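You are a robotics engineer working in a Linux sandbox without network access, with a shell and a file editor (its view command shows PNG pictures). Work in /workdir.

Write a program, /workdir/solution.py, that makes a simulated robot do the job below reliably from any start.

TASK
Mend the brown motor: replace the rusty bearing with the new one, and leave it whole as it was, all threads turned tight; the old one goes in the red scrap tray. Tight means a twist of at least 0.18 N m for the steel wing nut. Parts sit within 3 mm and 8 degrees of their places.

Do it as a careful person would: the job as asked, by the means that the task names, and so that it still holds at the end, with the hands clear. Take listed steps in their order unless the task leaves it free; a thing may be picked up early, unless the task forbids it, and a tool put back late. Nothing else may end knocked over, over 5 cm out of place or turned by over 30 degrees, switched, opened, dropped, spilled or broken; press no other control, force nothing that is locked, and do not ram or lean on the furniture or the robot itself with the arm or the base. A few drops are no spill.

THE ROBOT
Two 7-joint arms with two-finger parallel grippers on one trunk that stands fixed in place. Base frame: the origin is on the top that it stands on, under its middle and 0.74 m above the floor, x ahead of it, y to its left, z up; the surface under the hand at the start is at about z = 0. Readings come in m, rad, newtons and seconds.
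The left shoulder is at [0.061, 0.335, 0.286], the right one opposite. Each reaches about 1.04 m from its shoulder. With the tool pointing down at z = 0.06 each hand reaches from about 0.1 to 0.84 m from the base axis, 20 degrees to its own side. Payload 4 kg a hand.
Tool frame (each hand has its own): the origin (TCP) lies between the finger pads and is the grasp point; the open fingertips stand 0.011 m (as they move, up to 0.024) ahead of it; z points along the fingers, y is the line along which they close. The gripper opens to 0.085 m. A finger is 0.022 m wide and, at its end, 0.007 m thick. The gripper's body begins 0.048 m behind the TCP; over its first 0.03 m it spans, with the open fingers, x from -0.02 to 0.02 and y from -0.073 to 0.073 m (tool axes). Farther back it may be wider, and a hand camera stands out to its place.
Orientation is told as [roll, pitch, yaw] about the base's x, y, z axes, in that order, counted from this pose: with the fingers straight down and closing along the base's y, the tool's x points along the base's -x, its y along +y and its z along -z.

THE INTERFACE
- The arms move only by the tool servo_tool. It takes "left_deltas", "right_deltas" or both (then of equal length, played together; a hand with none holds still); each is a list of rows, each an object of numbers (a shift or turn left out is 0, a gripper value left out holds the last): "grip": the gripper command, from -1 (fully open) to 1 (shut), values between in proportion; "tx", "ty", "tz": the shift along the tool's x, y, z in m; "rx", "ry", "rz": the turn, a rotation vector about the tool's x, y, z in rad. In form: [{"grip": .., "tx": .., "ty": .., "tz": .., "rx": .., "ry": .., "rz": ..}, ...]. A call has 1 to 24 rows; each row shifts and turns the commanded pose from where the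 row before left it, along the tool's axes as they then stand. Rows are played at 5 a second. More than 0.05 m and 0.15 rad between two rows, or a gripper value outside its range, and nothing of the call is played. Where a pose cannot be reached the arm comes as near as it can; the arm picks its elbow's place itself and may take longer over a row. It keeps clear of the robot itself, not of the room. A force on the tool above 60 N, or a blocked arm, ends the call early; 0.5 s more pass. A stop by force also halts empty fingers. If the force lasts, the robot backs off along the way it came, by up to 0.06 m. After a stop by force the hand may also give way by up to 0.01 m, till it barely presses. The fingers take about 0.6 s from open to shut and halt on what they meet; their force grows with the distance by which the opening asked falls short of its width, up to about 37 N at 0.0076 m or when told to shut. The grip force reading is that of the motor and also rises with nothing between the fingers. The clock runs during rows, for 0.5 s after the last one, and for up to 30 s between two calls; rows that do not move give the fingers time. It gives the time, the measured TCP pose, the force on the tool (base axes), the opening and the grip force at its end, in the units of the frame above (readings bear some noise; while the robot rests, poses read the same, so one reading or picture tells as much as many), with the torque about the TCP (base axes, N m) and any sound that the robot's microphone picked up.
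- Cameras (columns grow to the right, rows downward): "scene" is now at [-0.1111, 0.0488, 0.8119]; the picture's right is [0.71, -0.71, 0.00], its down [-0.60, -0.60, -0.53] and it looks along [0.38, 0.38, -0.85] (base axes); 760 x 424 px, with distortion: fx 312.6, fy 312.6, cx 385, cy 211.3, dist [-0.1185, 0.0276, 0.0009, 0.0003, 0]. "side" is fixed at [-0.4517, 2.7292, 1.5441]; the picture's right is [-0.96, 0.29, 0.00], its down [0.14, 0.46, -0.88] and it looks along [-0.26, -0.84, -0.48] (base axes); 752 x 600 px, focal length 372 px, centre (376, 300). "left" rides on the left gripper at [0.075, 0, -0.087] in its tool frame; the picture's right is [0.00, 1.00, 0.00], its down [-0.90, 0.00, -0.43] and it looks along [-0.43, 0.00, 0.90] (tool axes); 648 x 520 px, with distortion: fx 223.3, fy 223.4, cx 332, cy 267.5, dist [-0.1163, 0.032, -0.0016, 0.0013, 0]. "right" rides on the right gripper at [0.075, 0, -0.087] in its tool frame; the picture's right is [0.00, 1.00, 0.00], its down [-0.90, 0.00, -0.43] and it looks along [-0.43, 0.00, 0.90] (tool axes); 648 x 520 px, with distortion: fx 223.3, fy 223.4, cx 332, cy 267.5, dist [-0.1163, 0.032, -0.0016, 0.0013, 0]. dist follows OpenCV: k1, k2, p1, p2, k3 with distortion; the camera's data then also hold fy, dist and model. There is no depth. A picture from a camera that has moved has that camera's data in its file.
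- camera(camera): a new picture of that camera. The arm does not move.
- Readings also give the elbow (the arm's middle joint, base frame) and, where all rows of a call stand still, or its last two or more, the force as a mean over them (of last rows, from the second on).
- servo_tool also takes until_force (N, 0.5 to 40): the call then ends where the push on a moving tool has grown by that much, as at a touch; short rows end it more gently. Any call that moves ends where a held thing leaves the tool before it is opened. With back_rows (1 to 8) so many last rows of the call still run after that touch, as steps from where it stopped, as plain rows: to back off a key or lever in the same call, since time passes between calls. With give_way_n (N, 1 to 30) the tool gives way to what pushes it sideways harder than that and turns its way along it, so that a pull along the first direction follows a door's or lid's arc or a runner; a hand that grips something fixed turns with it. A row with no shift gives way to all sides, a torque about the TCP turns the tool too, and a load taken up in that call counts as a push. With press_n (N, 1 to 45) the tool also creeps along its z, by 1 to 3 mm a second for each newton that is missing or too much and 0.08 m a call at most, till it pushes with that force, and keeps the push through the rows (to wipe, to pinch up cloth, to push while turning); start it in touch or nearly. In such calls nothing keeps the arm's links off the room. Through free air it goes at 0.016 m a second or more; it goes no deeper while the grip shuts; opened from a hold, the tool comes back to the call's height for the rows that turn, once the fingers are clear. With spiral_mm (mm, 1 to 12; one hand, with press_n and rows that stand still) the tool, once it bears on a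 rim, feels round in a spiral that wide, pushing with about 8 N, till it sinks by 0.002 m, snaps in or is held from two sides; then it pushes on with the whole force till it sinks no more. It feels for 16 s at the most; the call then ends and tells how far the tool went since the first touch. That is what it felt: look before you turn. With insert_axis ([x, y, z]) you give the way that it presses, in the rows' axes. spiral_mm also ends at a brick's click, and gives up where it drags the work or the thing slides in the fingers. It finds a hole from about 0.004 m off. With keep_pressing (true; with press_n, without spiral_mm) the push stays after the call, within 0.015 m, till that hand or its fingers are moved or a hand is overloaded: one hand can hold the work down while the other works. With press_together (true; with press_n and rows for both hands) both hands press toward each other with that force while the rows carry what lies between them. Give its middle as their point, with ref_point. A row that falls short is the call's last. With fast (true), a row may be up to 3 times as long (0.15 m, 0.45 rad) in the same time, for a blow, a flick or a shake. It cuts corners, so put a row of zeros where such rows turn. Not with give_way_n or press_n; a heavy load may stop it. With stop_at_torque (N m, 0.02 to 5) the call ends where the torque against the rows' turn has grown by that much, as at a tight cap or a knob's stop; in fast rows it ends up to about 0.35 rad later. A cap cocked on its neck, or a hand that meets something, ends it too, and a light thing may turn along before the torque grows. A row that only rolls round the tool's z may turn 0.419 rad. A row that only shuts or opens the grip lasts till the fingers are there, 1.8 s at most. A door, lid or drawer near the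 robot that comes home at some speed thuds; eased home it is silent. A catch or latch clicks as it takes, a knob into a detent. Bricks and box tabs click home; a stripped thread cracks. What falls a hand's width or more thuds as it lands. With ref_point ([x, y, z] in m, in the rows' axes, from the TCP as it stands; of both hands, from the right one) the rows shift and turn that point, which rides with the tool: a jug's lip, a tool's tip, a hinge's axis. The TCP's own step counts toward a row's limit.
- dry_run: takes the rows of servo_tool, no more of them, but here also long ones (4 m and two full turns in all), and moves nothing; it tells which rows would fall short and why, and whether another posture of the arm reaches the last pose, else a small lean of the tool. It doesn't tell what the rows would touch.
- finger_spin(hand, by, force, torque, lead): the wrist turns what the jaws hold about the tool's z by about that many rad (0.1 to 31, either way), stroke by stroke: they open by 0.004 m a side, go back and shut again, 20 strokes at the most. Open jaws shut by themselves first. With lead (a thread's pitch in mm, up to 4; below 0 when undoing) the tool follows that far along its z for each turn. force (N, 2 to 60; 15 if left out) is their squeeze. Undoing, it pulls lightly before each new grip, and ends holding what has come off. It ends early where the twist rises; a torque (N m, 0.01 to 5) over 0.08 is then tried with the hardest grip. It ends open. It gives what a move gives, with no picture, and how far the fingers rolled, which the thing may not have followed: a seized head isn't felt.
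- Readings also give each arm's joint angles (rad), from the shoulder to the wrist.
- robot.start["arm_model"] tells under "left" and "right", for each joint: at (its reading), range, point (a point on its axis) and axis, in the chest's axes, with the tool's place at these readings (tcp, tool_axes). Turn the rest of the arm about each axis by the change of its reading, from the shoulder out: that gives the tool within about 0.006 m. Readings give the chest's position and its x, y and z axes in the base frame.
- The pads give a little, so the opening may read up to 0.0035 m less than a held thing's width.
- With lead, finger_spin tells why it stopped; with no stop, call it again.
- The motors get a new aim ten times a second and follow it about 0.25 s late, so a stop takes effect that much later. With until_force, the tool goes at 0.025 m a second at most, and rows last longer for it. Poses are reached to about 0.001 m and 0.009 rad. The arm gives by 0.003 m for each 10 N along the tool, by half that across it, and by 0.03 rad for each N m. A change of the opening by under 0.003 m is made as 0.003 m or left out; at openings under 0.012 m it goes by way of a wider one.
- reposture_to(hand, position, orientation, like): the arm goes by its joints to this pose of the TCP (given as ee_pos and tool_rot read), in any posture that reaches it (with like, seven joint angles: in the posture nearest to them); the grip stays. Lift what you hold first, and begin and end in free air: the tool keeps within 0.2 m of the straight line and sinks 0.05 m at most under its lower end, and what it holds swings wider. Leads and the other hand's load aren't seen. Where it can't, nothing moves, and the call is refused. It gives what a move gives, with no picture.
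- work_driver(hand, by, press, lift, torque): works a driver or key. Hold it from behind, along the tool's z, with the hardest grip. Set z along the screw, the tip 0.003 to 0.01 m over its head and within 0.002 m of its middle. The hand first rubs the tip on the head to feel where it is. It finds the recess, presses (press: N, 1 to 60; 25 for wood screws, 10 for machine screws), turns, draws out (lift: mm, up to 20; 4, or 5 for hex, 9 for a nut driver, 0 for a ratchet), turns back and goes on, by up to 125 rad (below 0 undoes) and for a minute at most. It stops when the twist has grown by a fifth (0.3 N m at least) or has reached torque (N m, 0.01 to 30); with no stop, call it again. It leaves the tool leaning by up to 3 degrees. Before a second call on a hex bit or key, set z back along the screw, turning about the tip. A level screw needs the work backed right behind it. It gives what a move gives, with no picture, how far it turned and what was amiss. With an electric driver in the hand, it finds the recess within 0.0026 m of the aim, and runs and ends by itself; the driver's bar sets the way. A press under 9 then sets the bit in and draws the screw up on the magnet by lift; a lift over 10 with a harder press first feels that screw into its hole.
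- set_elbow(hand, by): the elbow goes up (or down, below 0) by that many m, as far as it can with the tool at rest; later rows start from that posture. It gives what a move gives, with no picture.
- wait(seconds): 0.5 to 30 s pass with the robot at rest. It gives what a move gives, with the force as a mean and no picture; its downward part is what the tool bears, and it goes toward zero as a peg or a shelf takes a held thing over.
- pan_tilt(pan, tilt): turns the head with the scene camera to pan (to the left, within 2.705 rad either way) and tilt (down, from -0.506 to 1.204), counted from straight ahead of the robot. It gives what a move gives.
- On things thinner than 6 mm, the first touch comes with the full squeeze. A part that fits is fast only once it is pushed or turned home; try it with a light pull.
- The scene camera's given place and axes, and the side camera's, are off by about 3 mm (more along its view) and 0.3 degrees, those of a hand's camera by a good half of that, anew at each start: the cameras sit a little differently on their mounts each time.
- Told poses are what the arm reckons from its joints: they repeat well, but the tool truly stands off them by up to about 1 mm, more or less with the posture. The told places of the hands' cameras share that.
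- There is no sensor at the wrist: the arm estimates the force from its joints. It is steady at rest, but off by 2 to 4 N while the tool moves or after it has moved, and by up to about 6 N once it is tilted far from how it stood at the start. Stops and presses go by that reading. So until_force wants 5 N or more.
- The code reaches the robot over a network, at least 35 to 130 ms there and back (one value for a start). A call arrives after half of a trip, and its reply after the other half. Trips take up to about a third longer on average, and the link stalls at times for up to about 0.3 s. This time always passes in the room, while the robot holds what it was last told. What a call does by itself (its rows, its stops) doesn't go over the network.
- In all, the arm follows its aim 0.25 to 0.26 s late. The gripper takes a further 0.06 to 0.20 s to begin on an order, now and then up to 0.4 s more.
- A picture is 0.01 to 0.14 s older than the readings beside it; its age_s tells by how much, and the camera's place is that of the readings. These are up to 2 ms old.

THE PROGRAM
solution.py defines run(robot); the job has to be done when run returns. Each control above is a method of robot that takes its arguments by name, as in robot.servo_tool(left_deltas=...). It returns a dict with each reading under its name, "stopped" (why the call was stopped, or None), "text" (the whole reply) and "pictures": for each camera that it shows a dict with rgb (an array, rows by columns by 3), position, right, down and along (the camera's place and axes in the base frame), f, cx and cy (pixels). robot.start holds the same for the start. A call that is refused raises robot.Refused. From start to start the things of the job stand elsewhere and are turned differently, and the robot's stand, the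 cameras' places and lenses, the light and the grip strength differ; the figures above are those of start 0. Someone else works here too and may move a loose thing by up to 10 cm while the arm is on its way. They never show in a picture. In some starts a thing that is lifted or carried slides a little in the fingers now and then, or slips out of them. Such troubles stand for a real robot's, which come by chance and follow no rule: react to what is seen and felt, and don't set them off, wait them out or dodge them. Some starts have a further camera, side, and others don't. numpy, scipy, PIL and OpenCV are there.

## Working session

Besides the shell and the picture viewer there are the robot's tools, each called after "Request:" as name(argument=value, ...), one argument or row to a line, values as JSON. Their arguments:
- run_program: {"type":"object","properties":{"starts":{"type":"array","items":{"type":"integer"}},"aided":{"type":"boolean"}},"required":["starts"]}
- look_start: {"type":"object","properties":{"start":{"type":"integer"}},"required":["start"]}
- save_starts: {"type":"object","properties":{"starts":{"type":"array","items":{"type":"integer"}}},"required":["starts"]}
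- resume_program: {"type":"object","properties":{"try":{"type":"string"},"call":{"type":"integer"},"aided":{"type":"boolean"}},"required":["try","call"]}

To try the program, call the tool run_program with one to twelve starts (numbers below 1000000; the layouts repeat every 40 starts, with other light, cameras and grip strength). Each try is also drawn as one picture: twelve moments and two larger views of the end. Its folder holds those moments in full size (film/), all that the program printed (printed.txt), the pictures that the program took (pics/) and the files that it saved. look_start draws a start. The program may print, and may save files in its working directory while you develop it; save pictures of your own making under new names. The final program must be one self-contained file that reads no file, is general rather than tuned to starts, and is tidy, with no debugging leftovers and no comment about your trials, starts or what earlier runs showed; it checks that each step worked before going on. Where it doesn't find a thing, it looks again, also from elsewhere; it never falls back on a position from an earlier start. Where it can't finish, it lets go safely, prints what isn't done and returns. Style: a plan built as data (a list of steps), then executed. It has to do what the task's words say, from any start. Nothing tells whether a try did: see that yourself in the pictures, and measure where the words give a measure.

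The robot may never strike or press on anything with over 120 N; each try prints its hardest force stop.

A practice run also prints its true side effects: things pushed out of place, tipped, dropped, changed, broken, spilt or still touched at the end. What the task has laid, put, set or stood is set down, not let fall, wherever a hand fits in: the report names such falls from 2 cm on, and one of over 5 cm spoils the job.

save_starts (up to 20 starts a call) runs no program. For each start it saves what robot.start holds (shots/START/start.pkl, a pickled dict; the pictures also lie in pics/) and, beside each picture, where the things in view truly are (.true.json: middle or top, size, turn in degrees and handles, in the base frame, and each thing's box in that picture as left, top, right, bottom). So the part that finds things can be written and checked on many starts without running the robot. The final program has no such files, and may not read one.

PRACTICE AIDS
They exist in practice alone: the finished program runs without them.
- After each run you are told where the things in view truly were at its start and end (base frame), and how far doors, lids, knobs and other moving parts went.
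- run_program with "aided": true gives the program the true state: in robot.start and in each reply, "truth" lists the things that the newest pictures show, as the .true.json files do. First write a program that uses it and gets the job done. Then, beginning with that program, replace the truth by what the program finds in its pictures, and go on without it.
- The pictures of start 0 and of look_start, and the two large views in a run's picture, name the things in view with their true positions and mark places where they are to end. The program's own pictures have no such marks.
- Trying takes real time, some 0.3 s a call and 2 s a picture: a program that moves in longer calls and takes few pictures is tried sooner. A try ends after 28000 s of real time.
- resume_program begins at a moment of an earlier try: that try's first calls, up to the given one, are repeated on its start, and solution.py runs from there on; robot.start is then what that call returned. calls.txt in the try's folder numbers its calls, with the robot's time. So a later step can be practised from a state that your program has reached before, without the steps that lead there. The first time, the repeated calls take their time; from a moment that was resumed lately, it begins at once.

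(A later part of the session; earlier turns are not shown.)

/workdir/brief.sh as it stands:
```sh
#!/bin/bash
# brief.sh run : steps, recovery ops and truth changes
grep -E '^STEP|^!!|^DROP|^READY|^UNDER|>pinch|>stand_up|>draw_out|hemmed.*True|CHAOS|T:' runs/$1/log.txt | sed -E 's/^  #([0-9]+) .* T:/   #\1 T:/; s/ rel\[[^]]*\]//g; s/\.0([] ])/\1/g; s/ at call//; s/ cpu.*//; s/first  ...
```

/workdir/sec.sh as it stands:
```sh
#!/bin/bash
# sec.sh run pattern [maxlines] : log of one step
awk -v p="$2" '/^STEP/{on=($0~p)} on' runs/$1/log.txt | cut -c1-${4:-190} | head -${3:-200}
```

Request:
run_program(
  starts=[223,228,229,234,236,238,214,219,222,230],
  aided=true,
)

```text
start 223: the program ran to its end; ended at 1381 s after 682 calls; force stops 0; side effects: none; picture: runs/029_start223/film.png
truly, at the start (base frame, m): new bearing middle [0.468, 0.734, 0.015], turned -118.0 degrees; motor top cover middle [0.52, 0.59, 0.072], turned -135.0 degrees; cream canopy middle [0.52, 0.59, 0.108], turned -135.0 degrees; steel wing nut middle [0.581, 0.529, 0.06], turned -135.0 degrees; steel wing nut middle [0.542, 0.674, 0.06], turned -135.0 degrees; steel wing nut middle [0.436, 0.568, 0.06], turned -135.0 degrees; red scrap tray top [0.262, 0.452, 0.013], turned -135.0 degrees; blue work t-shirt middle [0.293, 0.114, 0.044], its own corners (two of the hem, then the upper outer ends) [[0.222, 0.174, 0.003], [0.313, 0.119, 0.002], [0.148, 0.083, 0.012], [0.287, 0.204, 0.001]], the middle of its top edge [0.348, 0.014, 0.004], 12% lying open; bright starting coil middle [0.187, -0.074, 0.034], turned -45.0 degrees; dark running coil middle [0.138, -0.025, 0.034], turned -45.0 degrees; dark running coil middle [0.152, -0.11, 0.034], turned -45.0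 degrees; bright starting coil middle [0.103, -0.06, 0.034], turned -45.0 degrees; ceiling fan motor middle [0.52, 0.59, 0.071], turned -135.0 degrees; bright starting coil middle [0.117, -0.145, 0.034], turned -45.0 degrees; red scrap tray middle [0.262, 0.452, 0.02], turned -135.0 degrees; ceiling fan job board middle [0.53, 0.58, 0.016], turned -135.0 degrees
truly, at the end (base frame, m): new bearing middle [0.519, 0.591, 0.074], turned -118.0 degrees; motor top cover middle [0.519, 0.592, 0.072], turned -135.0 degrees; cream canopy middle [0.519, 0.59, 0.108], turned -138.0 degrees; steel wing nut middle [0.58, 0.529, 0.06], turned 118.0 degrees; steel wing nut middle [0.542, 0.674, 0.06], turned 127.0 degrees; steel wing nut middle [0.435, 0.569, 0.06], turned 126.0 degrees; rusty bearing middle [0.27, 0.457, 0.019], turned -42.0 degrees; red scrap tray top [0.262, 0.453, 0.013], turned -135.0 degrees; ceiling fan motor middle [0.519, 0.591, 0.071], turned -136.0 degrees; ceiling fan job board middle [0.531, 0.58, 0.016], turned -135.0 degrees; blue work t-shirt middle [0.293, 0.114, 0.044], its own corners (two of the hem, then the upper outer ends) [[0.222, 0.174, 0.003], [0.313, 0.119, 0.002], [0.148, 0.083, 0.012], [0.287, 0.204, 0.001]], the middle of its top edge [0.348, 0.014, 0.004], 12% lying open; bright starting coil middle [0.187, -0.074, 0.034], turned -45.0 degrees; dark running coil middle [0.138, -0.025, 0.034], turned -45.0 degrees; red scrap tray middle [0.262, 0.453, 0.02], turned -135.0 degrees; dark running coil middle [0.152, -0.11, 0.034], turned -45.0 degrees; ceiling fan leaflet middle [0.767, 0.393, 0.133], turned -134.0 degrees
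take the first wing nut off: CHAOS: the held thing left the tool
freeing the hand: the first wing nut slipped out
take the third wing nut off: CHAOS: the held thing left the tool
freeing the hand: the third wing nut slipped out
lay the rusty bearing in the red tray: CHAOS: the held thing left the tool
freeing the hand: the rusty bearing slipped out
The motor is mended.

start 228: the program ran to its end; ended at 1405 s after 714 calls; force stops 0; side effects: none; picture: runs/029_start228/film.png
truly, at the start (base frame, m): new bearing middle [0.322, 0.632, 0.01], turned 155.0 degrees; motor top cover middle [0.484, 0.555, 0.072], turned -135.0 degrees; cream canopy middle [0.484, 0.555, 0.108], turned -135.0 degrees; steel wing nut middle [0.546, 0.494, 0.06], turned -135.0 degrees; steel wing nut middle [0.507, 0.639, 0.06], turned -135.0 degrees; steel wing nut middle [0.401, 0.533, 0.06], turned -135.0 degrees; red scrap tray top [0.226, 0.417, 0.013], turned -135.0 degrees; blue work t-shirt middle [0.258, 0.078, 0.044], its own corners (two of the hem, then the upper outer ends) [[0.186, 0.139, 0.003], [0.278, 0.084, 0.002], [0.113, 0.047, 0.012], [0.252, 0.168, 0.001]], the middle of its top edge [0.313, -0.021, 0.004], 12% lying open; bright starting coil middle [0.152, -0.11, 0.034], turned -45.0 degrees; ceiling fan motor middle [0.484, 0.555, 0.071], turned -135.0 degrees; dark running coil middle [0.103, -0.06, 0.034], turned -45.0 degrees; dark running coil middle [0.117, -0.145, 0.034], turned -45.0 degrees; ceiling fan job board middle [0.495, 0.544, 0.016], turned -135.0 degrees; red scrap tray middle [0.226, 0.417, 0.02], turned -135.0 degrees; bright starting coil middle [0.067, -0.095, 0.034], turned -45.0 degrees; bright starting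 coil middle [0.081, -0.18, 0.034], turned -45.0 degrees
truly, at the end (base frame, m): new bearing middle [0.484, 0.555, 0.074], turned 154.0 degrees; motor top cover middle [0.484, 0.555, 0.072], turned -136.0 degrees; cream canopy middle [0.484, 0.556, 0.108], turned -141.0 degrees; steel wing nut middle [0.544, 0.492, 0.06], turned 123.0 degrees; steel wing nut middle [0.508, 0.638, 0.06], turned 134.0 degrees; steel wing nut middle [0.4, 0.534, 0.06], turned 147.0 degrees; rusty bearing middle [0.229, 0.42, 0.019], turned -119.0 degrees; red scrap tray top [0.226, 0.417, 0.013], turned -135.0 degrees; ceiling fan motor middle [0.484, 0.555, 0.071], turned -136.0 degrees; ceiling fan job board middle [0.495, 0.544, 0.016], turned -135.0 degrees; blue work t-shirt middle [0.258, 0.078, 0.044], its own corners (two of the hem, then the upper outer ends) [[0.186, 0.139, 0.003], [0.278, 0.084, 0.002], [0.113, 0.047, 0.012], [0.252, 0.168, 0.001]], the middle of its top edge [0.313, -0.021, 0.004], 12% lying open; red scrap tray middle [0.226, 0.417, 0.02], turned -135.0 degrees; bright starting coil middle [0.152, -0.11, 0.034], turned -45.0 degrees; ceiling fan leaflet middle [0.721, 0.353, 0.133], turned -136.0 degrees; dark running coil middle [0.103, -0.06, 0.034], turned -45.0 degrees; dark running coil middle [0.117, -0.145, 0.034], turned -45.0 degrees
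take the first wing nut off: CHAOS: the held thing left the tool
freeing the hand: the first wing nut slipped out
take the third wing nut off: CHAOS: the held thing left the tool
freeing the hand: the third wing nut slipped out
lay the rusty bearing in the red tray: CHAOS: the held thing left the tool
freeing the hand: the rusty bearing slipped out
set the first wing nut on its stud: the fingers missed the first wing nut
put the canopy back: CHAOS: the held thing left the tool
freeing the hand: the canopy slipped out
The motor is mended.

start 229: the program ran to its end; ended at 990 s after 512 calls; force stops 0; side effects: none; picture: runs/029_start229/film.png
truly, at the start (base frame, m): new bearing middle [0.586, 0.462, 0.015], turned -148.0 degrees; motor top cover middle [0.484, 0.555, 0.072], turned -135.0 degrees; cream canopy middle [0.484, 0.555, 0.108], turned -135.0 degrees; steel wing nut middle [0.546, 0.494, 0.06], turned -135.0 degrees; steel wing nut middle [0.507, 0.639, 0.06], turned -135.0 degrees; steel wing nut middle [0.401, 0.533, 0.06], turned -135.0 degrees; red scrap tray top [0.303, 0.411, 0.013], turned -12.0 degrees; blue work t-shirt middle [0.258, 0.078, 0.044], its own corners (two of the hem, then the upper outer ends) [[0.186, 0.139, 0.003], [0.278, 0.084, 0.002], [0.113, 0.047, 0.012], [0.252, 0.168, 0.001]], the middle of its top edge [0.313, -0.021, 0.004], 12% lying open; ceiling fan motor middle [0.484, 0.555, 0.071], turned -135.0 degrees; red scrap tray middle [0.303, 0.411, 0.02], turned -12.0 degrees; bright starting coil middle [0.152, -0.11, 0.034], turned -45.0 degrees; ceiling fan job board middle [0.495, 0.544, 0.016], turned -135.0 degrees; dark running coil middle [0.103, -0.06, 0.034], turned -45.0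 degrees; dark running coil middle [0.117, -0.145, 0.034], turned -45.0 degrees; bright starting coil middle [0.081, -0.18, 0.034], turned -45.0 degrees; ceiling fan leaflet middle [0.711, 0.314, 0.133], turned -139.0 degrees
truly, at the end (base frame, m): new bearing middle [0.484, 0.553, 0.074], turned -147.0 degrees; motor top cover middle [0.634, 0.725, 0.033], turned 155.0 degrees; cream canopy middle [0.431, 0.369, 0.021], turned -136.0 degrees; steel wing nut middle [0.628, 0.592, 0.018], turned 160.0 degrees; steel wing nut middle [0.364, 0.284, 0.018], turned 160.0 degrees; steel wing nut middle [0.339, 0.553, 0.018], turned -178.0 degrees; rusty bearing middle [0.311, 0.411, 0.019], turned -25.0 degrees; red scrap tray top [0.302, 0.41, 0.013], turned -12.0 degrees; blue work t-shirt middle [0.258, 0.078, 0.044], its own corners (two of the hem, then the upper outer ends) [[0.186, 0.139, 0.003], [0.278, 0.084, 0.002], [0.113, 0.047, 0.012], [0.252, 0.168, 0.001]], the middle of its top edge [0.313, -0.021, 0.004], 12% lying open; ceiling fan motor middle [0.484, 0.553, 0.071], turned -135.0 degrees; ceiling fan job board middle [0.495, 0.544, 0.016], turned -135.0 degrees; bright starting coil middle [0.152, -0.11, 0.034], turned -45.0 degrees; dark running coil middle [0.103, -0.06, 0.034], turned -45.0 degrees; dark running coil middle [0.117, -0.145, 0.034], turned -45.0 degrees; bright starting coil middle [0.081, -0.18, 0.034], turned -45.0 degrees
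take the second wing nut off: CHAOS: the held thing left the tool
freeing the hand: the second wing nut slipped out
lay the rusty bearing in the red tray: CHAOS: the held thing left the tool
freeing the hand: the rusty bearing slipped out
put the cover back: CHAOS: the held thing left the tool
freeing the hand: the cover slipped out
put the cover back: the fingers met something beside the cover
put the cover back: the cover has shifted in the fingers
freeing the hand: the cover does not come to rest on its spot
freeing the hand: the cover does not come to rest on its spot
freeing the hand: the cover does not come to rest on its spot
freeing the hand: the cover does not come to rest on its spot
freeing the hand: the cover does not come to rest on its spot
freeing the hand: the cover does not come to rest on its spot
freeing the hand: stopped in row 4 (left hand): the held thing left the tool; the commanded pose is now the me
freeing the hand: the cover slipped out
Not done: put the cover back; set the first wing nut on its stud; turn the first wing nut tight; set the secon

start 234: the program ran to its end; ended at 1550 s after 786 calls; force stops 0; side effects: none; picture: runs/029_start234/film.png
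truly, at the start (base frame, m): new bearing middle [0.341, 0.485, 0.015], turned 55.0 degrees; motor top cover middle [0.484, 0.555, 0.072], turned -135.0 degrees; cream canopy middle [0.484, 0.555, 0.108], turned -135.0 degrees; steel wing nut middle [0.546, 0.494, 0.06], turned -135.0 degrees; steel wing nut middle [0.507, 0.639, 0.06], turned -135.0 degrees; steel wing nut middle [0.401, 0.533, 0.06], turned -135.0 degrees; red scrap tray top [0.226, 0.417, 0.013], turned -135.0 degrees; blue work t-shirt middle [0.258, 0.079, 0.044], its own corners (two of the hem, then the upper outer ends) [[0.186, 0.139, 0.003], [0.278, 0.084, 0.002], [0.113, 0.047, 0.012], [0.251, 0.169, 0.001]], the middle of its top edge [0.313, -0.021, 0.004], 12% lying open; ceiling fan motor middle [0.484, 0.555, 0.071], turned -135.0 degrees; bright starting coil middle [0.152, -0.11, 0.034], turned -45.0 degrees; dark running coil middle [0.103, -0.06, 0.034], turned -45.0 degrees; ceiling fan job board middle [0.495, 0.544, 0.016], turned -135.0 degrees; dark running coil middle [0.117, -0.145, 0.034], turned -45.0 degrees; red scrap tray middle [0.226, 0.417, 0.02], turned -135.0 degrees; ceiling fan leaflet middle [0.697, 0.286, 0.133], turned -126.0 degrees
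truly, at the end (base frame, m): new bearing middle [0.484, 0.555, 0.074], turned 52.0 degrees; motor top cover middle [0.484, 0.556, 0.072], turned -136.0 degrees; cream canopy middle [0.485, 0.556, 0.108], turned -103.0 degrees; steel wing nut middle [0.545, 0.493, 0.06], turned 133.0 degrees; steel wing nut middle [0.507, 0.639, 0.06], turned 133.0 degrees; steel wing nut middle [0.4, 0.534, 0.06], turned 125.0 degrees; rusty bearing middle [0.23, 0.415, 0.019], turned -97.0 degrees; red scrap tray top [0.226, 0.417, 0.013], turned -135.0 degrees; ceiling fan motor middle [0.484, 0.555, 0.071], turned -136.0 degrees; ceiling fan job board middle [0.495, 0.545, 0.016], turned -135.0 degrees; blue work t-shirt middle [0.258, 0.079, 0.044], its own corners (two of the hem, then the upper outer ends) [[0.186, 0.139, 0.003], [0.278, 0.084, 0.002], [0.113, 0.047, 0.012], [0.251, 0.169, 0.001]], the middle of its top edge [0.313, -0.021, 0.004], 12% lying open; red scrap tray middle [0.226, 0.417, 0.02], turned -135.0 degrees; bright starting coil middle [0.152, -0.11, 0.034], turned -45.0 degrees; dark running coil middle [0.103, -0.06, 0.034], turned -45.0 degrees; ceiling fan leaflet middle [0.697, 0.286, 0.133], turned -126.0 degrees; dark running coil middle [0.117, -0.145, 0.034], turned -45.0 degrees
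take the third wing nut off: CHAOS: the held thing left the tool
freeing the hand: the third wing nut slipped out
lay the rusty bearing in the red tray: CHAOS: the held thing left the tool
freeing the hand: the rusty bearing slipped out
fit the new bearing: CHAOS: the held thing left the tool
freeing the hand: the new bearing slipped out
set the third wing nut on its stud: the fingers missed the third wing nut
put the canopy back: stopped in row 7 (left hand): the held thing left the tool; the commanded pose is now the
freeing the hand: the canopy slipped out
The motor is mended.

start 236: the program ran to its end; ended at 1570 s after 779 calls; force stops 0; side effects: none; picture: runs/029_start236/film.png
truly, at the start (base frame, m): new bearing middle [0.605, 0.476, 0.015], turned 86.0 degrees; motor top cover middle [0.52, 0.59, 0.072], turned -135.0 degrees; cream canopy middle [0.52, 0.59, 0.108], turned -135.0 degrees; steel wing nut middle [0.581, 0.529, 0.06], turned -135.0 degrees; steel wing nut middle [0.542, 0.674, 0.06], turned -135.0 degrees; steel wing nut middle [0.436, 0.568, 0.06], turned -135.0 degrees; red scrap tray top [0.262, 0.472, 0.013], turned 3.0 degrees; blue work t-shirt middle [0.293, 0.114, 0.044], its own corners (two of the hem, then the upper outer ends) [[0.222, 0.174, 0.003], [0.313, 0.119, 0.002], [0.148, 0.083, 0.012], [0.287, 0.204, 0.001]], the middle of its top edge [0.348, 0.014, 0.004], 12% lying open; bright starting coil middle [0.187, -0.074, 0.034], turned -45.0 degrees; dark running coil middle [0.138, -0.025, 0.034], turned -45.0 degrees; dark running coil middle [0.152, -0.11, 0.034], turned -45.0 degrees; bright starting coil middle [0.103, -0.06, 0.034], turned -45.0 degrees; red scrap tray middle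 [0.262, 0.472, 0.02], turned 3.0 degrees; bright starting coil middle [0.117, -0.145, 0.034], turned -45.0 degrees; ceiling fan motor middle [0.52, 0.59, 0.071], turned -135.0 degrees; dark running coil middle [0.067, -0.095, 0.034], turned -45.0 degrees
truly, at the end (base frame, m): new bearing middle [0.519, 0.59, 0.074], turned 87.0 degrees; motor top cover middle [0.519, 0.59, 0.072], turned -136.0 degrees; cream canopy middle [0.519, 0.59, 0.108], turned -136.0 degrees; steel wing nut middle [0.579, 0.528, 0.06], turned 146.0 degrees; steel wing nut middle [0.543, 0.673, 0.06], turned 172.0 degrees; steel wing nut middle [0.435, 0.569, 0.06], turned 152.0 degrees; rusty bearing middle [0.263, 0.477, 0.019], turned -81.0 degrees; red scrap tray top [0.257, 0.472, 0.013], turned 5.0 degrees; ceiling fan motor middle [0.519, 0.59, 0.071], turned -136.0 degrees; ceiling fan job board middle [0.53, 0.58, 0.016], turned -135.0 degrees; blue work t-shirt middle [0.293, 0.114, 0.044], its own corners (two of the hem, then the upper outer ends) [[0.222, 0.174, 0.003], [0.313, 0.119, 0.002], [0.148, 0.083, 0.012], [0.287, 0.204, 0.001]], the middle of its top edge [0.348, 0.014, 0.004], 12% lying open; bright starting coil middle [0.187, -0.074, 0.034], turned -45.0 degrees; dark running coil middle [0.138, -0.025, 0.034], turned -45.0 degrees; red scrap tray middle [0.257, 0.472, 0.02], turned 5.0 degrees; ceiling fan leaflet middle [0.728, 0.348, 0.133], turned -138.0 degrees; dark running coil middle [0.152, -0.11, 0.034], turned -45.0 degrees
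take the first wing nut off: CHAOS: the held thing left the tool
freeing the hand: the first wing nut slipped out
take the second wing nut off: CHAOS: the held thing left the tool
freeing the hand: the second wing nut slipped out
take the cover off: CHAOS: the held thing left the tool
freeing the hand: the cover slipped out
lay the rusty bearing in the red tray: CHAOS: the held thing left the tool
freeing the hand: the rusty bearing slipped out
lay the rusty bearing in the red tray: the fingers met something beside the rusty bearing
lay the rusty bearing in the red tray: the fingers met something beside the rusty bearing
lay the rusty bearing in the red tray: the fingers met something beside the rusty bearing
fit the new bearing: CHAOS: the held thing left the tool
freeing the hand: the new bearing slipped out
The motor is mended.

start 238: the program ran to its end; ended at 1672 s after 810 calls; force stops 0; side effects: none; picture: runs/029_start238/film.png
truly, at the start (base frame, m): new bearing middle [0.593, 0.472, 0.015], turned 58.0 degrees; motor top cover middle [0.52, 0.59, 0.072], turned -135.0 degrees; cream canopy middle [0.52, 0.59, 0.108], turned -135.0 degrees; steel wing nut middle [0.581, 0.529, 0.06], turned -135.0 degrees; steel wing nut middle [0.436, 0.568, 0.06], turned -135.0 degrees; red scrap tray top [0.262, 0.452, 0.013], turned -135.0 degrees; blue work t-shirt middle [0.293, 0.114, 0.044], its own corners (two of the hem, then the upper outer ends) [[0.222, 0.174, 0.003], [0.313, 0.119, 0.002], [0.148, 0.083, 0.012], [0.287, 0.204, 0.001]], the middle of its top edge [0.348, 0.014, 0.004], 12% lying open; red scrap tray middle [0.262, 0.452, 0.02], turned -135.0 degrees; ceiling fan motor middle [0.52, 0.59, 0.071], turned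 -135.0 degrees; ceiling fan job board middle [0.53, 0.58, 0.016], turned -135.0 degrees; bright starting coil middle [0.187, -0.074, 0.034], turned -45.0 degrees; dark running coil middle [0.138, -0.025, 0.034], turned -45.0 degrees; dark running coil middle [0.152, -0.11, 0.034], turned -45.0 degrees; bright starting coil middle [0.103, -0.06, 0.034], turned -45.0 degrees
truly, at the end (base frame, m): motor top cover middle [0.518, 0.59, 0.072], turned -135.0 degrees; cream canopy middle [0.519, 0.59, 0.108], turned -137.0 degrees; steel wing nut middle [0.58, 0.529, 0.06], turned 102.0 degrees; steel wing nut middle [0.542, 0.674, 0.06], turned 108.0 degrees; steel wing nut middle [0.436, 0.568, 0.06], turned 112.0 degrees; rusty bearing middle [0.269, 0.457, 0.019], turned -96.0 degrees; red scrap tray top [0.262, 0.453, 0.013], turned -135.0 degrees; ceiling fan motor middle [0.519, 0.59, 0.071], turned -135.0 degrees; ceiling fan job board middle [0.531, 0.58, 0.016], turned -135.0 degrees; blue work t-shirt middle [0.293, 0.114, 0.044], its own corners (two of the hem, then the upper outer ends) [[0.222, 0.174, 0.003], [0.313, 0.119, 0.002], [0.148, 0.083, 0.012], [0.287, 0.204, 0.001]], the middle of its top edge [0.348, 0.014, 0.004], 12% lying open; red scrap tray middle [0.262, 0.453, 0.02], turned -135.0 degrees; ceiling fan leaflet middle [0.739, 0.325, 0.133], turned -137.0 degrees; bright starting coil middle [0.187, -0.074, 0.034], turned -45.0 degrees; dark running coil middle [0.138, -0.025, 0.034], turned -45.0 degrees; dark running coil middle [0.152, -0.11, 0.034], turned -45.0 degrees; bright starting coil middle [0.103, -0.06, 0.034], turned -45.0 degrees
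lay the rusty bearing in the red tray: CHAOS: the held thing left the tool
freeing the hand: the rusty bearing slipped out
fit the new bearing: CHAOS: the held thing left the tool
freeing the hand: the new bearing slipped out
fit the new bearing: CHAOS: the held thing left the tool
freeing the hand: the new bearing slipped out
put the cover back: CHAOS: the held thing left the tool
freeing the hand: the cover slipped out
set the third wing nut on its stud: CHAOS: the held thing left the tool
freeing the hand: the third wing nut slipped out
The motor is mended.

start 214: the program ran to its end; ended at 1447 s after 719 calls; force stops 0; side effects: none; picture: runs/029_start214/film.png
truly, at the start (base frame, m): new bearing middle [0.628, 0.492, 0.015], turned 83.0 degrees; motor top cover middle [0.52, 0.59, 0.072], turned -135.0 degrees; cream canopy middle [0.52, 0.59, 0.108], turned -135.0 degrees; steel wing nut middle [0.581, 0.529, 0.06], turned -135.0 degrees; steel wing nut middle [0.542, 0.674, 0.06], turned -135.0 degrees; steel wing nut middle [0.436, 0.568, 0.06], turned -135.0 degrees; red scrap tray top [0.31, 0.455, 0.013], turned 136.0 degrees; blue work t-shirt middle [0.293, 0.114, 0.044], its own corners (two of the hem, then the upper outer ends) [[0.222, 0.174, 0.003], [0.313, 0.119, 0.002], [0.148, 0.083, 0.012], [0.287, 0.204, 0.001]], the middle of its top edge [0.348, 0.014, 0.004], 12% lying open; bright starting coil middle [0.187, -0.074, 0.034], turned -45.0 degrees; dark running coil middle [0.138, -0.025, 0.034], turned -45.0 degrees; dark running coil middle [0.152, -0.11, 0.034], turned -45.0 degrees; red scrap tray middle [0.31, 0.455, 0.02], turned 136.0 degrees; bright starting coil middle [0.103, -0.06, 0.034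], turned -45.0 degrees; bright starting coil middle [0.117, -0.145, 0.034], turned -45.0 degrees; ceiling fan motor middle [0.52, 0.59, 0.071], turned -135.0 degrees; dark running coil middle [0.067, -0.095, 0.034], turned -45.0 degrees
truly, at the end (base frame, m): motor top cover middle [0.519, 0.59, 0.072], turned -136.0 degrees; cream canopy middle [0.519, 0.59, 0.108], turned -136.0 degrees; steel wing nut middle [0.58, 0.527, 0.06], turned 152.0 degrees; steel wing nut middle [0.542, 0.672, 0.06], turned 144.0 degrees; steel wing nut middle [0.435, 0.567, 0.06], turned 138.0 degrees; rusty bearing middle [0.317, 0.456, 0.019], turned -155.0 degrees; red scrap tray top [0.311, 0.455, 0.013], turned 136.0 degrees; ceiling fan motor middle [0.519, 0.589, 0.071], turned -135.0 degrees; ceiling fan job board middle [0.53, 0.58, 0.016], turned -135.0 degrees; blue work t-shirt middle [0.293, 0.114, 0.044], its own corners (two of the hem, then the upper outer ends) [[0.222, 0.174, 0.003], [0.313, 0.119, 0.002], [0.148, 0.083, 0.012], [0.287, 0.204, 0.001]], the middle of its top edge [0.348, 0.014, 0.004], 12% lying open; red scrap tray middle [0.311, 0.455, 0.02], turned 136.0 degrees; bright starting coil middle [0.187, -0.074, 0.034], turned -45.0 degrees; dark running coil middle [0.138, -0.025, 0.034], turned -45.0 degrees; ceiling fan leaflet middle [0.767, 0.394, 0.133], turned -135.0 degrees; dark running coil middle [0.152, -0.11, 0.034], turned -45.0 degrees; bright starting coil middle [0.103, -0.06, 0.034], turned -45.0 degrees
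take the second wing nut off: CHAOS: the held thing left the tool
freeing the hand: the second wing nut slipped out
take the third wing nut off: CHAOS: the held thing left the tool
freeing the hand: the third wing nut slipped out
lay the rusty bearing in the red tray: CHAOS: the held thing left the tool
freeing the hand: the rusty bearing slipped out
fit the new bearing: CHAOS: the held thing left the tool
freeing the hand: the new bearing slipped out
The motor is mended.

start 219: the program ran to its end; ended at 1488 s after 740 calls; force stops 0; side effects: none; picture: runs/029_start219/film.png
truly, at the start (base frame, m): new bearing middle [0.374, 0.675, 0.012], turned 29.0 degrees; motor top cover middle [0.484, 0.555, 0.072], turned -135.0 degrees; cream canopy middle [0.484, 0.555, 0.108], turned -135.0 degrees; steel wing nut middle [0.546, 0.494, 0.06], turned -135.0 degrees; steel wing nut middle [0.507, 0.639, 0.06], turned -135.0 degrees; steel wing nut middle [0.401, 0.533, 0.06], turned -135.0 degrees; red scrap tray top [0.238, 0.424, 0.013], turned -154.0 degrees; blue work t-shirt middle [0.258, 0.078, 0.044], its own corners (two of the hem, then the upper outer ends) [[0.186, 0.139, 0.003], [0.278, 0.084, 0.002], [0.113, 0.047, 0.012], [0.252, 0.168, 0.001]], the middle of its top edge [0.313, -0.021, 0.004], 12% lying open; ceiling fan motor middle [0.484, 0.555, 0.071], turned -135.0 degrees; bright starting coil middle [0.152, -0.11, 0.034], turned -45.0 degrees; dark running coil middle [0.103, -0.06, 0.034], turned -45.0 degrees; red scrap tray middle [0.238, 0.424, 0.02], turned -154.0 degrees; ceiling fan job board middle [0.495, 0.544, 0.016], turned -135.0 degrees; dark running coil middle [0.117, -0.145, 0.034], turned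 -45.0 degrees; bright starting coil middle [0.067, -0.095, 0.034], turned -45.0 degrees
truly, at the end (base frame, m): new bearing middle [0.483, 0.554, 0.074], turned 29.0 degrees; motor top cover middle [0.483, 0.555, 0.072], turned -135.0 degrees; cream canopy middle [0.482, 0.555, 0.108], turned -138.0 degrees; steel wing nut middle [0.543, 0.492, 0.06], turned 128.0 degrees; steel wing nut middle [0.505, 0.637, 0.06], turned -53.0 degrees; steel wing nut middle [0.399, 0.532, 0.06], turned 135.0 degrees; rusty bearing middle [0.247, 0.427, 0.019], turned -105.0 degrees; red scrap tray top [0.238, 0.423, 0.013], turned -154.0 degrees; ceiling fan motor middle [0.483, 0.554, 0.071], turned -135.0 degrees; ceiling fan job board middle [0.495, 0.544, 0.016], turned -135.0 degrees; blue work t-shirt middle [0.258, 0.078, 0.044], its own corners (two of the hem, then the upper outer ends) [[0.186, 0.139, 0.003], [0.278, 0.084, 0.002], [0.113, 0.047, 0.012], [0.252, 0.168, 0.001]], the middle of its top edge [0.313, -0.021, 0.004], 12% lying open; red scrap tray middle [0.238, 0.423, 0.02], turned -154.0 degrees; bright starting coil middle [0.152, -0.11, 0.034], turned -45.0 degrees; dark running coil middle [0.103, -0.06, 0.034], turned -45.0 degrees; ceiling fan leaflet middle [0.757, 0.329, 0.133], turned -140.0 degrees; dark running coil middle [0.117, -0.145, 0.034], turned -45.0 degrees
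lay the rusty bearing in the red tray: CHAOS: the held thing left the tool
freeing the hand: the rusty bearing slipped out
fit the new bearing: CHAOS: the held thing left the tool
freeing the hand: the new bearing slipped out
The motor is mended.

start 222: the program ran to its end; ended at 1078 s after 564 calls; force stops 0; side effects: none; picture: runs/029_start222/film.png
truly, at the start (base frame, m): new bearing middle [0.599, 0.467, 0.015], turned 162.0 degrees; motor top cover middle [0.484, 0.555, 0.072], turned -135.0 degrees; cream canopy middle [0.484, 0.555, 0.108], turned -135.0 degrees; steel wing nut middle [0.546, 0.494, 0.06], turned -135.0 degrees; steel wing nut middle [0.507, 0.639, 0.06], turned -135.0 degrees; steel wing nut middle [0.401, 0.533, 0.06], turned -135.0 degrees; red scrap tray top [0.231, 0.453, 0.013], turned -45.0 degrees; blue work t-shirt middle [0.258, 0.078, 0.044], its own corners (two of the hem, then the upper outer ends) [[0.186, 0.139, 0.003], [0.278, 0.084, 0.002], [0.113, 0.047, 0.012], [0.252, 0.168, 0.001]], the middle of its top edge [0.313, -0.021, 0.004], 12% lying open; ceiling fan motor middle [0.484, 0.555, 0.071], turned -135.0 degrees; ceiling fan job board middle [0.495, 0.544, 0.016], turned -135.0 degrees; bright starting coil middle [0.152, -0.11, 0.034], turned -45.0 degrees; dark running coil middle [0.103, -0.06, 0.034], turned -45.0 degrees; red scrap tray middle [0.231, 0.453, 0.02], turned -45.0 degrees; dark running coil middle [0.117, -0.145, 0.034], turned -45.0 degrees; bright starting coil middle [0.067, -0.095, 0.034], turned -45.0 degrees
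truly, at the end (base frame, m): motor top cover middle [0.481, 0.554, 0.072], turned -129.0 degrees; cream canopy middle [0.629, 0.669, 0.021], turned -135.0 degrees; steel wing nut middle [0.651, 0.564, 0.018], turned 158.0 degrees; steel wing nut middle [0.495, 0.639, 0.06], turned 129.0 degrees; steel wing nut middle [0.4, 0.55, 0.057], turned 176.0 degrees; rusty bearing middle [0.234, 0.455, 0.019], turned 119.0 degrees; red scrap tray top [0.231, 0.453, 0.013], turned -45.0 degrees; ceiling fan motor middle [0.481, 0.554, 0.071], turned -129.0 degrees; ceiling fan job board middle [0.495, 0.544, 0.016], turned -135.0 degrees; blue work t-shirt middle [0.258, 0.078, 0.044], its own corners (two of the hem, then the upper outer ends) [[0.186, 0.139, 0.003], [0.278, 0.084, 0.002], [0.113, 0.047, 0.012], [0.252, 0.168, 0.001]], the middle of its top edge [0.313, -0.021, 0.004], 12% lying open; red scrap tray middle [0.231, 0.453, 0.02], turned -45.0 degrees; bright starting coil middle [0.152, -0.11, 0.034], turned -45.0 degrees; dark running coil middle [0.103, -0.06, 0.034], turned -45.0 degrees; dark running coil middle [0.117, -0.145, 0.034], turned -45.0 degrees; ceiling fan leaflet middle [0.723, 0.302, 0.133], turned -149.0 degrees; bright starting coil middle [0.067, -0.095, 0.034], turned -45.0 degrees
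take the first wing nut off: CHAOS: the held thing left the tool
freeing the hand: the first wing nut slipped out
lay the rusty bearing in the red tray: CHAOS: the held thing left the tool
freeing the hand: the rusty bearing slipped out
set the second wing nut on its stud: CHAOS: the held thing left the tool
freeing the hand: the second wing nut slipped out
set the second wing nut on its stud: the second wing nut is not to be found
set the second wing nut on its stud: the motor is not to be seen where it was
set the second wing nut on its stud: the motor is not to be seen where it was
set the second wing nut on its stud: the motor is not to be seen where it was
set the second wing nut on its stud: the motor is not to be seen where it was
set the second wing nut on its stud: the motor is not to be seen where it was
set the second wing nut on its stud: the motor is not to be seen where it was
Not done: set the second wing nut on its stud; turn the second wing nut tight; set the third wing nut on its s

start 230: the program ran to its end; ended at 1257 s after 809 calls; force stops 0; side effects: none; picture: runs/029_start230/film.png
truly, at the start (base frame, m): new bearing middle [0.392, 0.686, 0.013], turned 175.0 degrees; motor top cover middle [0.484, 0.555, 0.072], turned -135.0 degrees; cream canopy middle [0.484, 0.555, 0.108], turned -135.0 degrees; steel wing nut middle [0.546, 0.494, 0.06], turned -135.0 degrees; steel wing nut middle [0.507, 0.639, 0.06], turned -135.0 degrees; steel wing nut middle [0.401, 0.533, 0.06], turned -135.0 degrees; red scrap tray top [0.214, 0.453, 0.013], turned -30.0 degrees; blue work t-shirt middle [0.258, 0.078, 0.044], its own corners (two of the hem, then the upper outer ends) [[0.186, 0.139, 0.003], [0.278, 0.084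, 0.002], [0.113, 0.047, 0.012], [0.252, 0.168, 0.001]], the middle of its top edge [0.313, -0.021, 0.004], 12% lying open; ceiling fan motor middle [0.484, 0.555, 0.071], turned -135.0 degrees; ceiling fan job board middle [0.495, 0.544, 0.016], turned -135.0 degrees; bright starting coil middle [0.152, -0.11, 0.034], turned -45.0 degrees; dark running coil middle [0.103, -0.06, 0.034], turned -45.0 degrees; red scrap tray middle [0.214, 0.453, 0.02], turned -30.0 degrees; ceiling fan leaflet middle [0.684, 0.301, 0.133], turned -133.0 degrees; dark running coil middle [0.117, -0.145, 0.034], turned -45.0 degrees
truly, at the end (base frame, m): new bearing middle [0.391, 0.687, 0.013], turned 175.0 degrees; motor top cover middle [0.483, 0.553, 0.072], turned -137.0 degrees; cream canopy middle [0.629, 0.669, 0.021], turned -134.0 degrees; steel wing nut middle [0.542, 0.489, 0.06], turned -172.0 degrees; steel wing nut middle [0.533, 0.687, 0.018], turned 169.0 degrees; steel wing nut middle [0.403, 0.718, 0.009], turned 15.0 degrees; red scrap tray top [0.214, 0.452, 0.013], turned -30.0 degrees; ceiling fan motor middle [0.483, 0.553, 0.071], turned -137.0 degrees; ceiling fan job board middle [0.495, 0.544, 0.016], turned -135.0 degrees; ceiling fan leaflet middle [0.684, 0.301, 0.133], turned -133.0 degrees; blue work t-shirt middle [0.258, 0.078, 0.044], its own corners (two of the hem, then the upper outer ends) [[0.186, 0.139, 0.003], [0.278, 0.084, 0.002], [0.113, 0.047, 0.012], [0.252, 0.168, 0.001]], the middle of its top edge [0.313, -0.021, 0.004], 12% lying open; bright starting coil middle [0.152, -0.11, 0.034], turned -45.0 degrees; red scrap tray middle [0.214, 0.452, 0.02], turned -30.0 degrees; dark running coil middle [0.103, -0.06, 0.034], turned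 -45.0 degrees; dark running coil middle [0.117, -0.145, 0.034], turned -45.0 degrees
take the first wing nut off: CHAOS: the held thing left the tool
freeing the hand: the first wing nut slipped out
take the second wing nut off: CHAOS: the held thing left the tool
freeing the hand: the second wing nut slipped out
take the second wing nut off: the second wing nut is held fast
take the second wing nut off: the second wing nut is held fast
take the second wing nut off: the second wing nut is held fast
take the second wing nut off: the second wing nut is held fast
take the second wing nut off: the second wing nut is held fast
take the second wing nut off: the second wing nut is held fast
take the second wing nut off: the second wing nut is held fast
Not done: take the second wing nut off; take the third wing nut off; make room for the cover; take the cover o
```

```bash
cd /workdir; ./sec.sh 029_start230 'second wing nut off' 400 220 | grep -v -E '=best_match|PIC|>settle|=fit_edges|=threefold' | sed -E 's/ J[-0-9.,]+//' | awk '/CHAOS/{on=1} on' | cut -c1-200 | head -48; ./brief.sh 029_start230 150 | head -14
```

```text
CHAOS second wing nut row 6 [487.1 633.7 119.5]
  #167 352s 22r  [487.1 633.7 119.5] r4,-2,-2.939 F2,-1,2 M0.04 o0.0 CHAOS: the held thing left the tool  T:stenut[403.0 718.0 9.0]t0y15 rel[-84.1 84.3 -110.5]
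!! take the second wing nut off: CHAOS: the held thing left the tool
 >recover 
  #169 355s 0r second=1.5 [487.1 633.8 119.6] r4,-2,-2.939 F2,-1,2 M0.03 o0.0  
!! freeing the hand: the second wing nut slipped out
 >recover 
  #171 357s 1r  [487.1 633.8 119.6] r4,-2,-2.939 F2,-1,2 M0.03 o12.1  
  #172 358s 4r  [487.0 633.9 170.3] r4,0,-2.939 F3,0,0 M0.01 o12.1  
  #173 359s 1r  [486.8 634.1 175.5] r4,-2,-2.939 F2,0,-1 M0.10 o12.1  
  #174 361s 7r  [412.1 540.2 175.6] r0,0,-2.937 F1,2,0 M0.05 o12.1  
  #177 364s 6r  [328.5 516.5 175.2] r0,0,-2.939 F2,0,-0 M-0.02 o12.1   T:stenut[533.0 687.0 18.0]t0y169 rel[204.5 170.5 -157.2] stenut[403.0 718.0 9.0]t0y15 rel[74.5 201.5 -166.2]
 T:stenut[533.0 687.0 18.0]t0y169 rel[204.6 170.5 -157.1] stenut[403.0 718.0 9.0]t0y15 rel[74.6 201.5 -166.1]
 =fit_shape v23 . [402.5 531.6 57.0] 0.0060 -> P([399.4 531.6 57.0] t0.0@0 s0.18 h126)
 >locate second wing nut
  #180 367s 7r  [412.8 619.1 175.0] r0,0,-2.937 F2,-1,-0 M0.11 o12.1  
 =fit_shape v24 . [385.6 679.1 9.0] 0.0080 -> P([386.4 674.5 18.8] t62.0@90 s0.45 h90)
 =fit_shape v24 . [406.6 716.1 9.0] 0.0080 -> P([404.7 717.1 9.0] t0.0@0 s0.38 h108)
 =fit_shape v24 . [396.6 690.1 9.0] 0.0080 -> P([402.3 692.2 18.8] t62.0@-176 s0.40 h184)
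 =fit_shape v24 . [402.6 533.1 51.0] 0.0080 -> P([400.2 531.2 51.0] t0.0@0 s0.34 h139)
 =fit_shape v24 . [419.6 723.1 9.0] 0.0080 -> P([412.0 724.0 18.8] t62.0@-99 s0.27 h261)
  #183 372s 7r  [313.2 664.6 175.6] r-1,0,-2.937 F2,0,0 M0.03 o12.1   T:stenut[533.0 687.0 18.0]t0y169 rel[219.8 22.4 -157.6] stenut[403.0 718.0 9.0]t0y15 rel[89.8 53.4 -166.6]
 T:stenut[533.0 687.0 18.0]t0y169 rel[219.7 22.5 -157.6] stenut[403.0 718.0 9.0]t0y15 rel[89.7 53.5 -166.6]
 =fit_shape v25 . [386.4 680.4 0.0] 0.0200 -> P([396.4 680.3 0.0] t0.0@0 s0.42 h131)
  #186 374s 4r  [323.6 664.6 175.7] r0,0,-2.937 F-0,-0,-0 M0.03 o12.1   T:stenut[533.0 687.0 18.0]t0y169 rel[209.4 22.4 -157.7] stenut[403.0 718.0 9.0]t0y15 rel[79.4 53.4 -166.7]
 T:stenut[533.0 687.0 18.0]t0y169 rel[209.4 22.4 -157.8] stenut[403.0 718.0 9.0]t0y15 rel[79.4 53.4 -166.8]
 =fit_shape v26 . [396.4 680.3 9.0] 0.0200 -> P([382.7 674.6 18.8] t62.0@63 s0.42 h63)
  #189 377s 4r  [313.1 664.0 175.3] r-1,0,-2.937 F1,-0,1 M0.22 o12.1   T:stenut[533.0 687.0 18.0]t0y169 rel[219.9 23.0 -157.3] stenut[403.0 718.0 9.0]t0y15 rel[89.9 54.0 -166.3]
 T:stenut[533.0 687.0 18.0]t0y169 rel[219.9 23.1 -157.2] stenut[403.0 718.0 9.0]t0y15 rel[89.9 54.1 -166.2]
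 =fit_shape v27 . [385.3 679.8 0.0] 0.0200 -> P([396.6 680.3 0.0] t0.0@0 s0.42 h131)
  #192 381s 11r  [308.3 415.9 270.2] r0,2,-2.939 F0,1,1 M-0.04 o12.1   T:stenut[533.0 687.0 18.0]t0y169 rel[224.7 271.1 -252.2] stenut[403.0 718.0 9.0]t0y15 rel[94.7 302.1 -261.2]
 T:stenut[533.0 687.0 18.0]t0y169 rel[224.7 271.0 -252.2] stenut[403.0 718.0 9.0]t0y15 rel[94.7 302.0 -261.2]
 =fit_shape v28 . [165.9 510.9 9.0] 0.0080 -> P([169.9 515.4 18.8] t62.0@-171 s0.53 h189)
 =fit_shape v28 . [402.9 531.9 51.0] 0.0080 -> P([403.9 532.1 51.0] t0.0@0 s0.30 h121)
 =fit_shape v28 . [485.9 629.9 51.0] 0.0080 -> P([492.2 627.5 51.0] t0.0@0 s0.37 h15)
 =fit_shape v28 . [575.9 327.9 9.0] 0.0080 -> P([573.0 324.8 18.8] t62.0@4 s0.47 h4)
 =fit_shape v28 . [469.9 630.9 51.0] 0.0080 -> P([479.4 639.7 51.0] t0.0@0 s0.25 h96)
  #195 387s 10r  [90.5 498.8 175.8] r16,-7,-2.939 F2,0,-0 M0.10 o12.1   T:stenut[533.0 687.0 18.0]t0y169 rel[442.5 188.2 -157.8] stenut[403.0 718.0 9.0]t0y15 rel[312.5 219.2 -166.8]
 T:stenut[533.0 687.0 18.0]t0y169 rel[442.5 188.2 -157.9] stenut[403.0 718.0 9.0]t0y15 rel[312.5 219.2 -166.9]
 =fit_shape v29 . [164.1 514.4 0.0] 0.0200 -> P([172.1 539.7 9.8] t62.0@-46 s0.19 h314)
  #198 393s 17r  [504.5 309.3 175.1] r0,0,-2.937 F-1,-1,0 M-0.05 o12.1  
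 =fit_shape v30 . [578.8 325.2 0.0] 0.0200 -> P([569.4 304.1 9.8] t62.0@145 s0.21 h145)
  #201 397s 13r  [534.9 642.6 269.7] r0,0,-2.937 F1,0,0 M0.16 o12.1   T:stenut[533.0 687.0 18.0]t0y169 rel[-1.9 44.4 -251.7] stenut[403.0 718.0 9.0]t0y15 rel[-131.9 75.4 -260.7]
 T:stenut[533.0 687.0 18.0]t0y169 rel[-1.9 44.5 -251.9] stenut[403.0 718.0 9.0]t0y15 rel[-131.9 75.5 -260.9]
 =fit_shape v31 . [411.7 717.9 9.0] 0.0080 -> P([406.5 718.0 9.0] t0.0@0 s0.35 h109)
 =fit_shape v31 . [400.7 692.9 9.0] 0.0080 -> P([404.1 695.0 18.8] t62.0@-171 s0.49 h189)
 =fit_shape v31 . [507.7 638.9 51.0] 0.0080 -> P([506.2 638.7 51.0] t0.0@0 s0.38 h101)
 =fit_shape v31 . [751.7 518.9 9.0] 0.0080 -> P([754.8 517.0 9.0] t0.0@72 s0.30 h72)
STEP find the motor 0
STEP take the canopy off 33
STEP take the nut off 56
CHAOS nut row 3 [547.3 710.7 65.8]
   #102 T:stenut[533 687 18]t0y169
!! take the nut off: CHAOS: the held thing left the tool
!! freeing the hand: the nut slipped out
STEP take the second wing nut off 120
   #144 T:newbea[391 687 13]t29y175
CHAOS second wing nut row 6 [487.1 633.7 119.5]
   #167 T:stenut[403 718 9]t0y15
!! take the second wing nut off: CHAOS: the held thing left the tool
!! freeing the hand: the second wing nut slipped out
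   #176 T:stenut[533 687 18]t0y169 stenut[403 718 9]t0y15
```

```bash
cd /workdir && ./sec.sh 029_start222 'set the second' 600 220 | grep -v -E '=best_match|PIC|>settle|=threefold' | sed -E 's/ J[-0-9.,]+//' | awk '/CHAOS/{on=1} on' | cut -c1-210 | grep -E 'T:|!!|CHAOS|=fit|>' | head -60
```

```text
CHAOS second wing nut row 0 [401.5 528.1 92.3]
  #487 968s 2r  [401.5 528.1 92.3] r-1,3,2.735 F0,1,2 M-0.42 o11.2 CHAOS: the held thing left the tool  T:stenut[401.0 529.0 66.0]t0y137 rel[-0.5 0.9 -26.3]
!! set the second wing nut on its stud: CHAOS: the held thing left the tool
 >recover 
 =free_spot second wing nut (([380.5 348.1 9.0] 0.0960)) -> [562.5 732.1 9.0]
 >lay_down [562.5 732.1 9.0] -3.1510
  #489 971s 3r  [401.0 527.0 118.9] r0,4,2.754 F1,1,0 M0.15 o3.2   T:newbea[481.0 554.0 74.0]t0y168 rel[80.0 27.0 -44.9] motcov[481.0 554.0 72.0]t0y-129 rel[80.0 27.0 -46.9] stenut[401.0 527.0 90.0]t3y15
!! freeing the hand: the second wing nut slipped out
 >recover 
  #492 975s 1r  [400.9 527.3 118.6] r0,4,2.754 F1,1,0 M0.16 o14.8   T:stenut[400.0 550.0 57.0]t90y176 rel[-0.9 22.7 -61.6]
 =fit_edges (v71) . P([480.9 553.0 48.0] t0.0@0 s0.78 h0) 2 -> P([481.4 552.8 48.0] t0.0@0 s1.00 h0)
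 =fit_shape v72 . [400.4 522.6 57.0] 0.0060 -> P([400.6 525.5 57.0] t0.0@0 s0.13 h139)
 >locate second wing nut
 =fit_shape v73 . [304.2 648.9 9.0] 0.0080 -> P([310.6 657.7 18.8] t62.0@-56 s0.16 h304)
 =fit_shape v73 . [293.2 637.9 9.0] 0.0080 -> P([291.7 639.7 18.8] t62.0@-45 s0.16 h315)
 =fit_shape v73 . [281.2 625.9 9.0] 0.0080 -> P([271.4 619.0 9.0] t0.0@0 s0.21 h86)
 =fit_shape v73 . [337.2 631.9 9.0] 0.0080 -> P([337.7 632.4 9.0] t0.0@0 s0.09 h113)
 =fit_shape v73 . [327.2 620.9 9.0] 0.0080 -> P([332.4 623.1 18.8] t62.0@177 s0.08 h177)
 =fit_shape v74 . [553.0 309.5 9.0] 0.0080 -> P([550.7 311.6 18.8] t62.0@-19 s0.44 h341)
 =fit_shape v74 . [500.0 276.5 9.0] 0.0080 -> P([500.0 273.2 9.0] t0.0@0 s0.38 h9)
 =fit_shape v74 . [541.0 300.5 9.0] 0.0080 -> P([545.4 308.1 18.8] t62.0@-21 s0.38 h339)
 =fit_shape v74 . [189.0 532.5 9.0] 0.0080 -> P([193.4 532.8 18.8] t62.0@177 s0.44 h177)
 =fit_shape v74 . [527.0 293.5 9.0] 0.0080 -> P([536.2 296.4 9.0] t0.0@76 s0.21 h76)
 =fit_shape v75 . [556.3 309.7 0.0] 0.0200 -> P([543.7 297.7 0.0] t0.0@0 s0.33 h161)
 =fit_shape v76 . [187.6 533.1 0.0] 0.0200 -> P([183.6 550.2 9.8] t62.0@-48 s0.19 h312)
 =fit_shape v77 . [424.4 720.1 9.0] 0.0080 -> P([421.5 718.9 9.0] t0.0@0 s0.24 h45)
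 =fit_shape v77 . [782.4 753.1 9.0] 0.0080 -> P([777.5 753.6 18.8] t62.0@4 s0.28 h4)
 =fit_shape v77 . [781.4 583.1 9.0] 0.0080 -> P([777.2 584.1 18.8] t62.0@-4 s0.25 h-4)
 =fit_shape v77 . [413.4 758.1 9.0] 0.0080 -> P([417.7 757.2 18.8] t62.0@177 s0.45 h177)
 =fit_shape v77 . [576.4 867.1 9.0] 0.0080 -> P([572.4 866.4 18.8] t62.0@-19 s0.14 h341)
 >unwind -3.1510
 =fit_shape v78 . [411.9 757.5 0.0] 0.0200 -> P([396.9 762.9 9.8] t62.0@-49 s0.21 h311)
 =fit_shape v79 . [157.0 472.5 9.0] 0.0080 -> P([159.0 469.7 18.8] t62.0@180 s0.23 h180)
 =fit_shape v79 . [238.0 536.5 9.0] 0.0080 -> P([237.1 533.8 9.0] t0.0@0 s0.17 h111)
 =fit_shape v79 . [168.0 482.5 9.0] 0.0080 -> P([160.3 470.3 18.8] t62.0@93 s0.17 h93)
 =fit_shape v79 . [192.0 506.5 9.0] 0.0080 -> P([192.4 506.8 9.0] t0.0@0 s0.13 h162)
 =fit_shape v79 . [357.0 655.5 9.0] 0.0080 -> P([356.3 653.5 9.0] t0.0@0 s0.14 h116)
 =fit_shape v80 . [546.2 302.7 9.0] 0.0080 -> P([548.3 303.7 9.0] t0.0@156 s0.32 h156)
 =fit_shape v80 . [501.2 275.7 9.0] 0.0080 -> P([500.3 273.4 9.0] t0.0@0 s0.34 h6)
 =fit_shape v80 . [557.2 312.7 9.0] 0.0080 -> P([548.4 303.7 9.0] t0.0@156 s0.32 h156)
 =fit_shape v80 . [533.2 294.7 9.0] 0.0080 -> P([536.4 300.6 18.8] t62.0@-102 s0.25 h258)
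 =fit_shape v80 . [570.2 321.7 9.0] 0.0080 -> P([580.0 324.1 9.0] t0.0@0 s0.36 h94)
 =fit_shape v81 . [417.8 716.4 9.0] 0.0080 -> P([418.8 716.0 9.0] t0.0@0 s0.21 h99)
 =fit_shape v81 . [457.8 755.4 9.0] 0.0080 -> P([457.8 753.1 9.0] t0.0@0 s0.19 h112)
 =fit_shape v81 . [472.8 770.4 9.0] 0.0080 -> P([475.4 770.4 9.0] t0.0@0 s0.19 h116)
 =fit_shape v81 . [261.8 561.4 9.0] 0.0080 -> P([259.4 558.7 9.0] t0.0@0 s0.21 h-6)
 =fit_shape v81 . [491.8 789.4 9.0] 0.0080 -> P([486.8 782.1 9.0] t0.0@0 s0.19 h114)
 =fit_shape v82 . [569.2 321.5 9.0] 0.0080 -> P([560.6 320.8 18.8] t62.0@-57 s0.31 h303)
 =fit_shape v82 . [695.2 494.5 9.0] 0.0080 -> P([696.4 494.7 9.0] t0.0@0 s0.28 h-4)
 =fit_shape v82 . [667.2 466.5 9.0] 0.0080 -> P([662.5 466.1 18.8] t62.0@-0 s0.20 h-0)
 =fit_shape v82 . [685.2 483.5 9.0] 0.0080 -> P([689.1 492.6 18.8] t62.0@-0 s0.24 h-0)
 =fit_shape v82 . [580.2 332.5 9.0] 0.0080 -> P([582.3 323.9 9.0] t0.0@0 s0.30 h101)
 =fit_shape v83 . [650.0 643.6 9.0] 0.0080 -> P([658.0 653.5 9.0] t0.0@0 s0.34 h172)
 =fit_shape v83 . [628.0 639.6 9.0] 0.0080 -> P([621.9 640.2 9.0] t0.0@0 s0.32 h56)
 =fit_shape v83 . [656.0 661.6 9.0] 0.0080 -> P([658.9 663.5 9.0] t0.0@0 s0.36 h12)
 =fit_shape v83 . [427.0 725.6 9.0] 0.0080 -> P([426.7 722.0 9.0] t0.0@147 s0.21 h147)
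 =fit_shape v83 . [667.0 870.6 9.0] 0.0080 -> P([661.6 871.7 18.8] t62.0@3 s0.30 h3)
 =fit_shape v84 . [837.2 700.4 9.0] 0.0080 -> P([832.6 701.2 18.8] t62.0@3 s0.30 h3)
 =fit_shape v84 . [676.2 475.4 9.0] 0.0080 -> P([670.4 474.3 18.8] t62.0@-4 s0.19 h356)
 =fit_shape v84 . [837.2 636.4 9.0] 0.0080 -> P([838.6 636.4 9.0] t0.0@0 s0.28 h-4)
```

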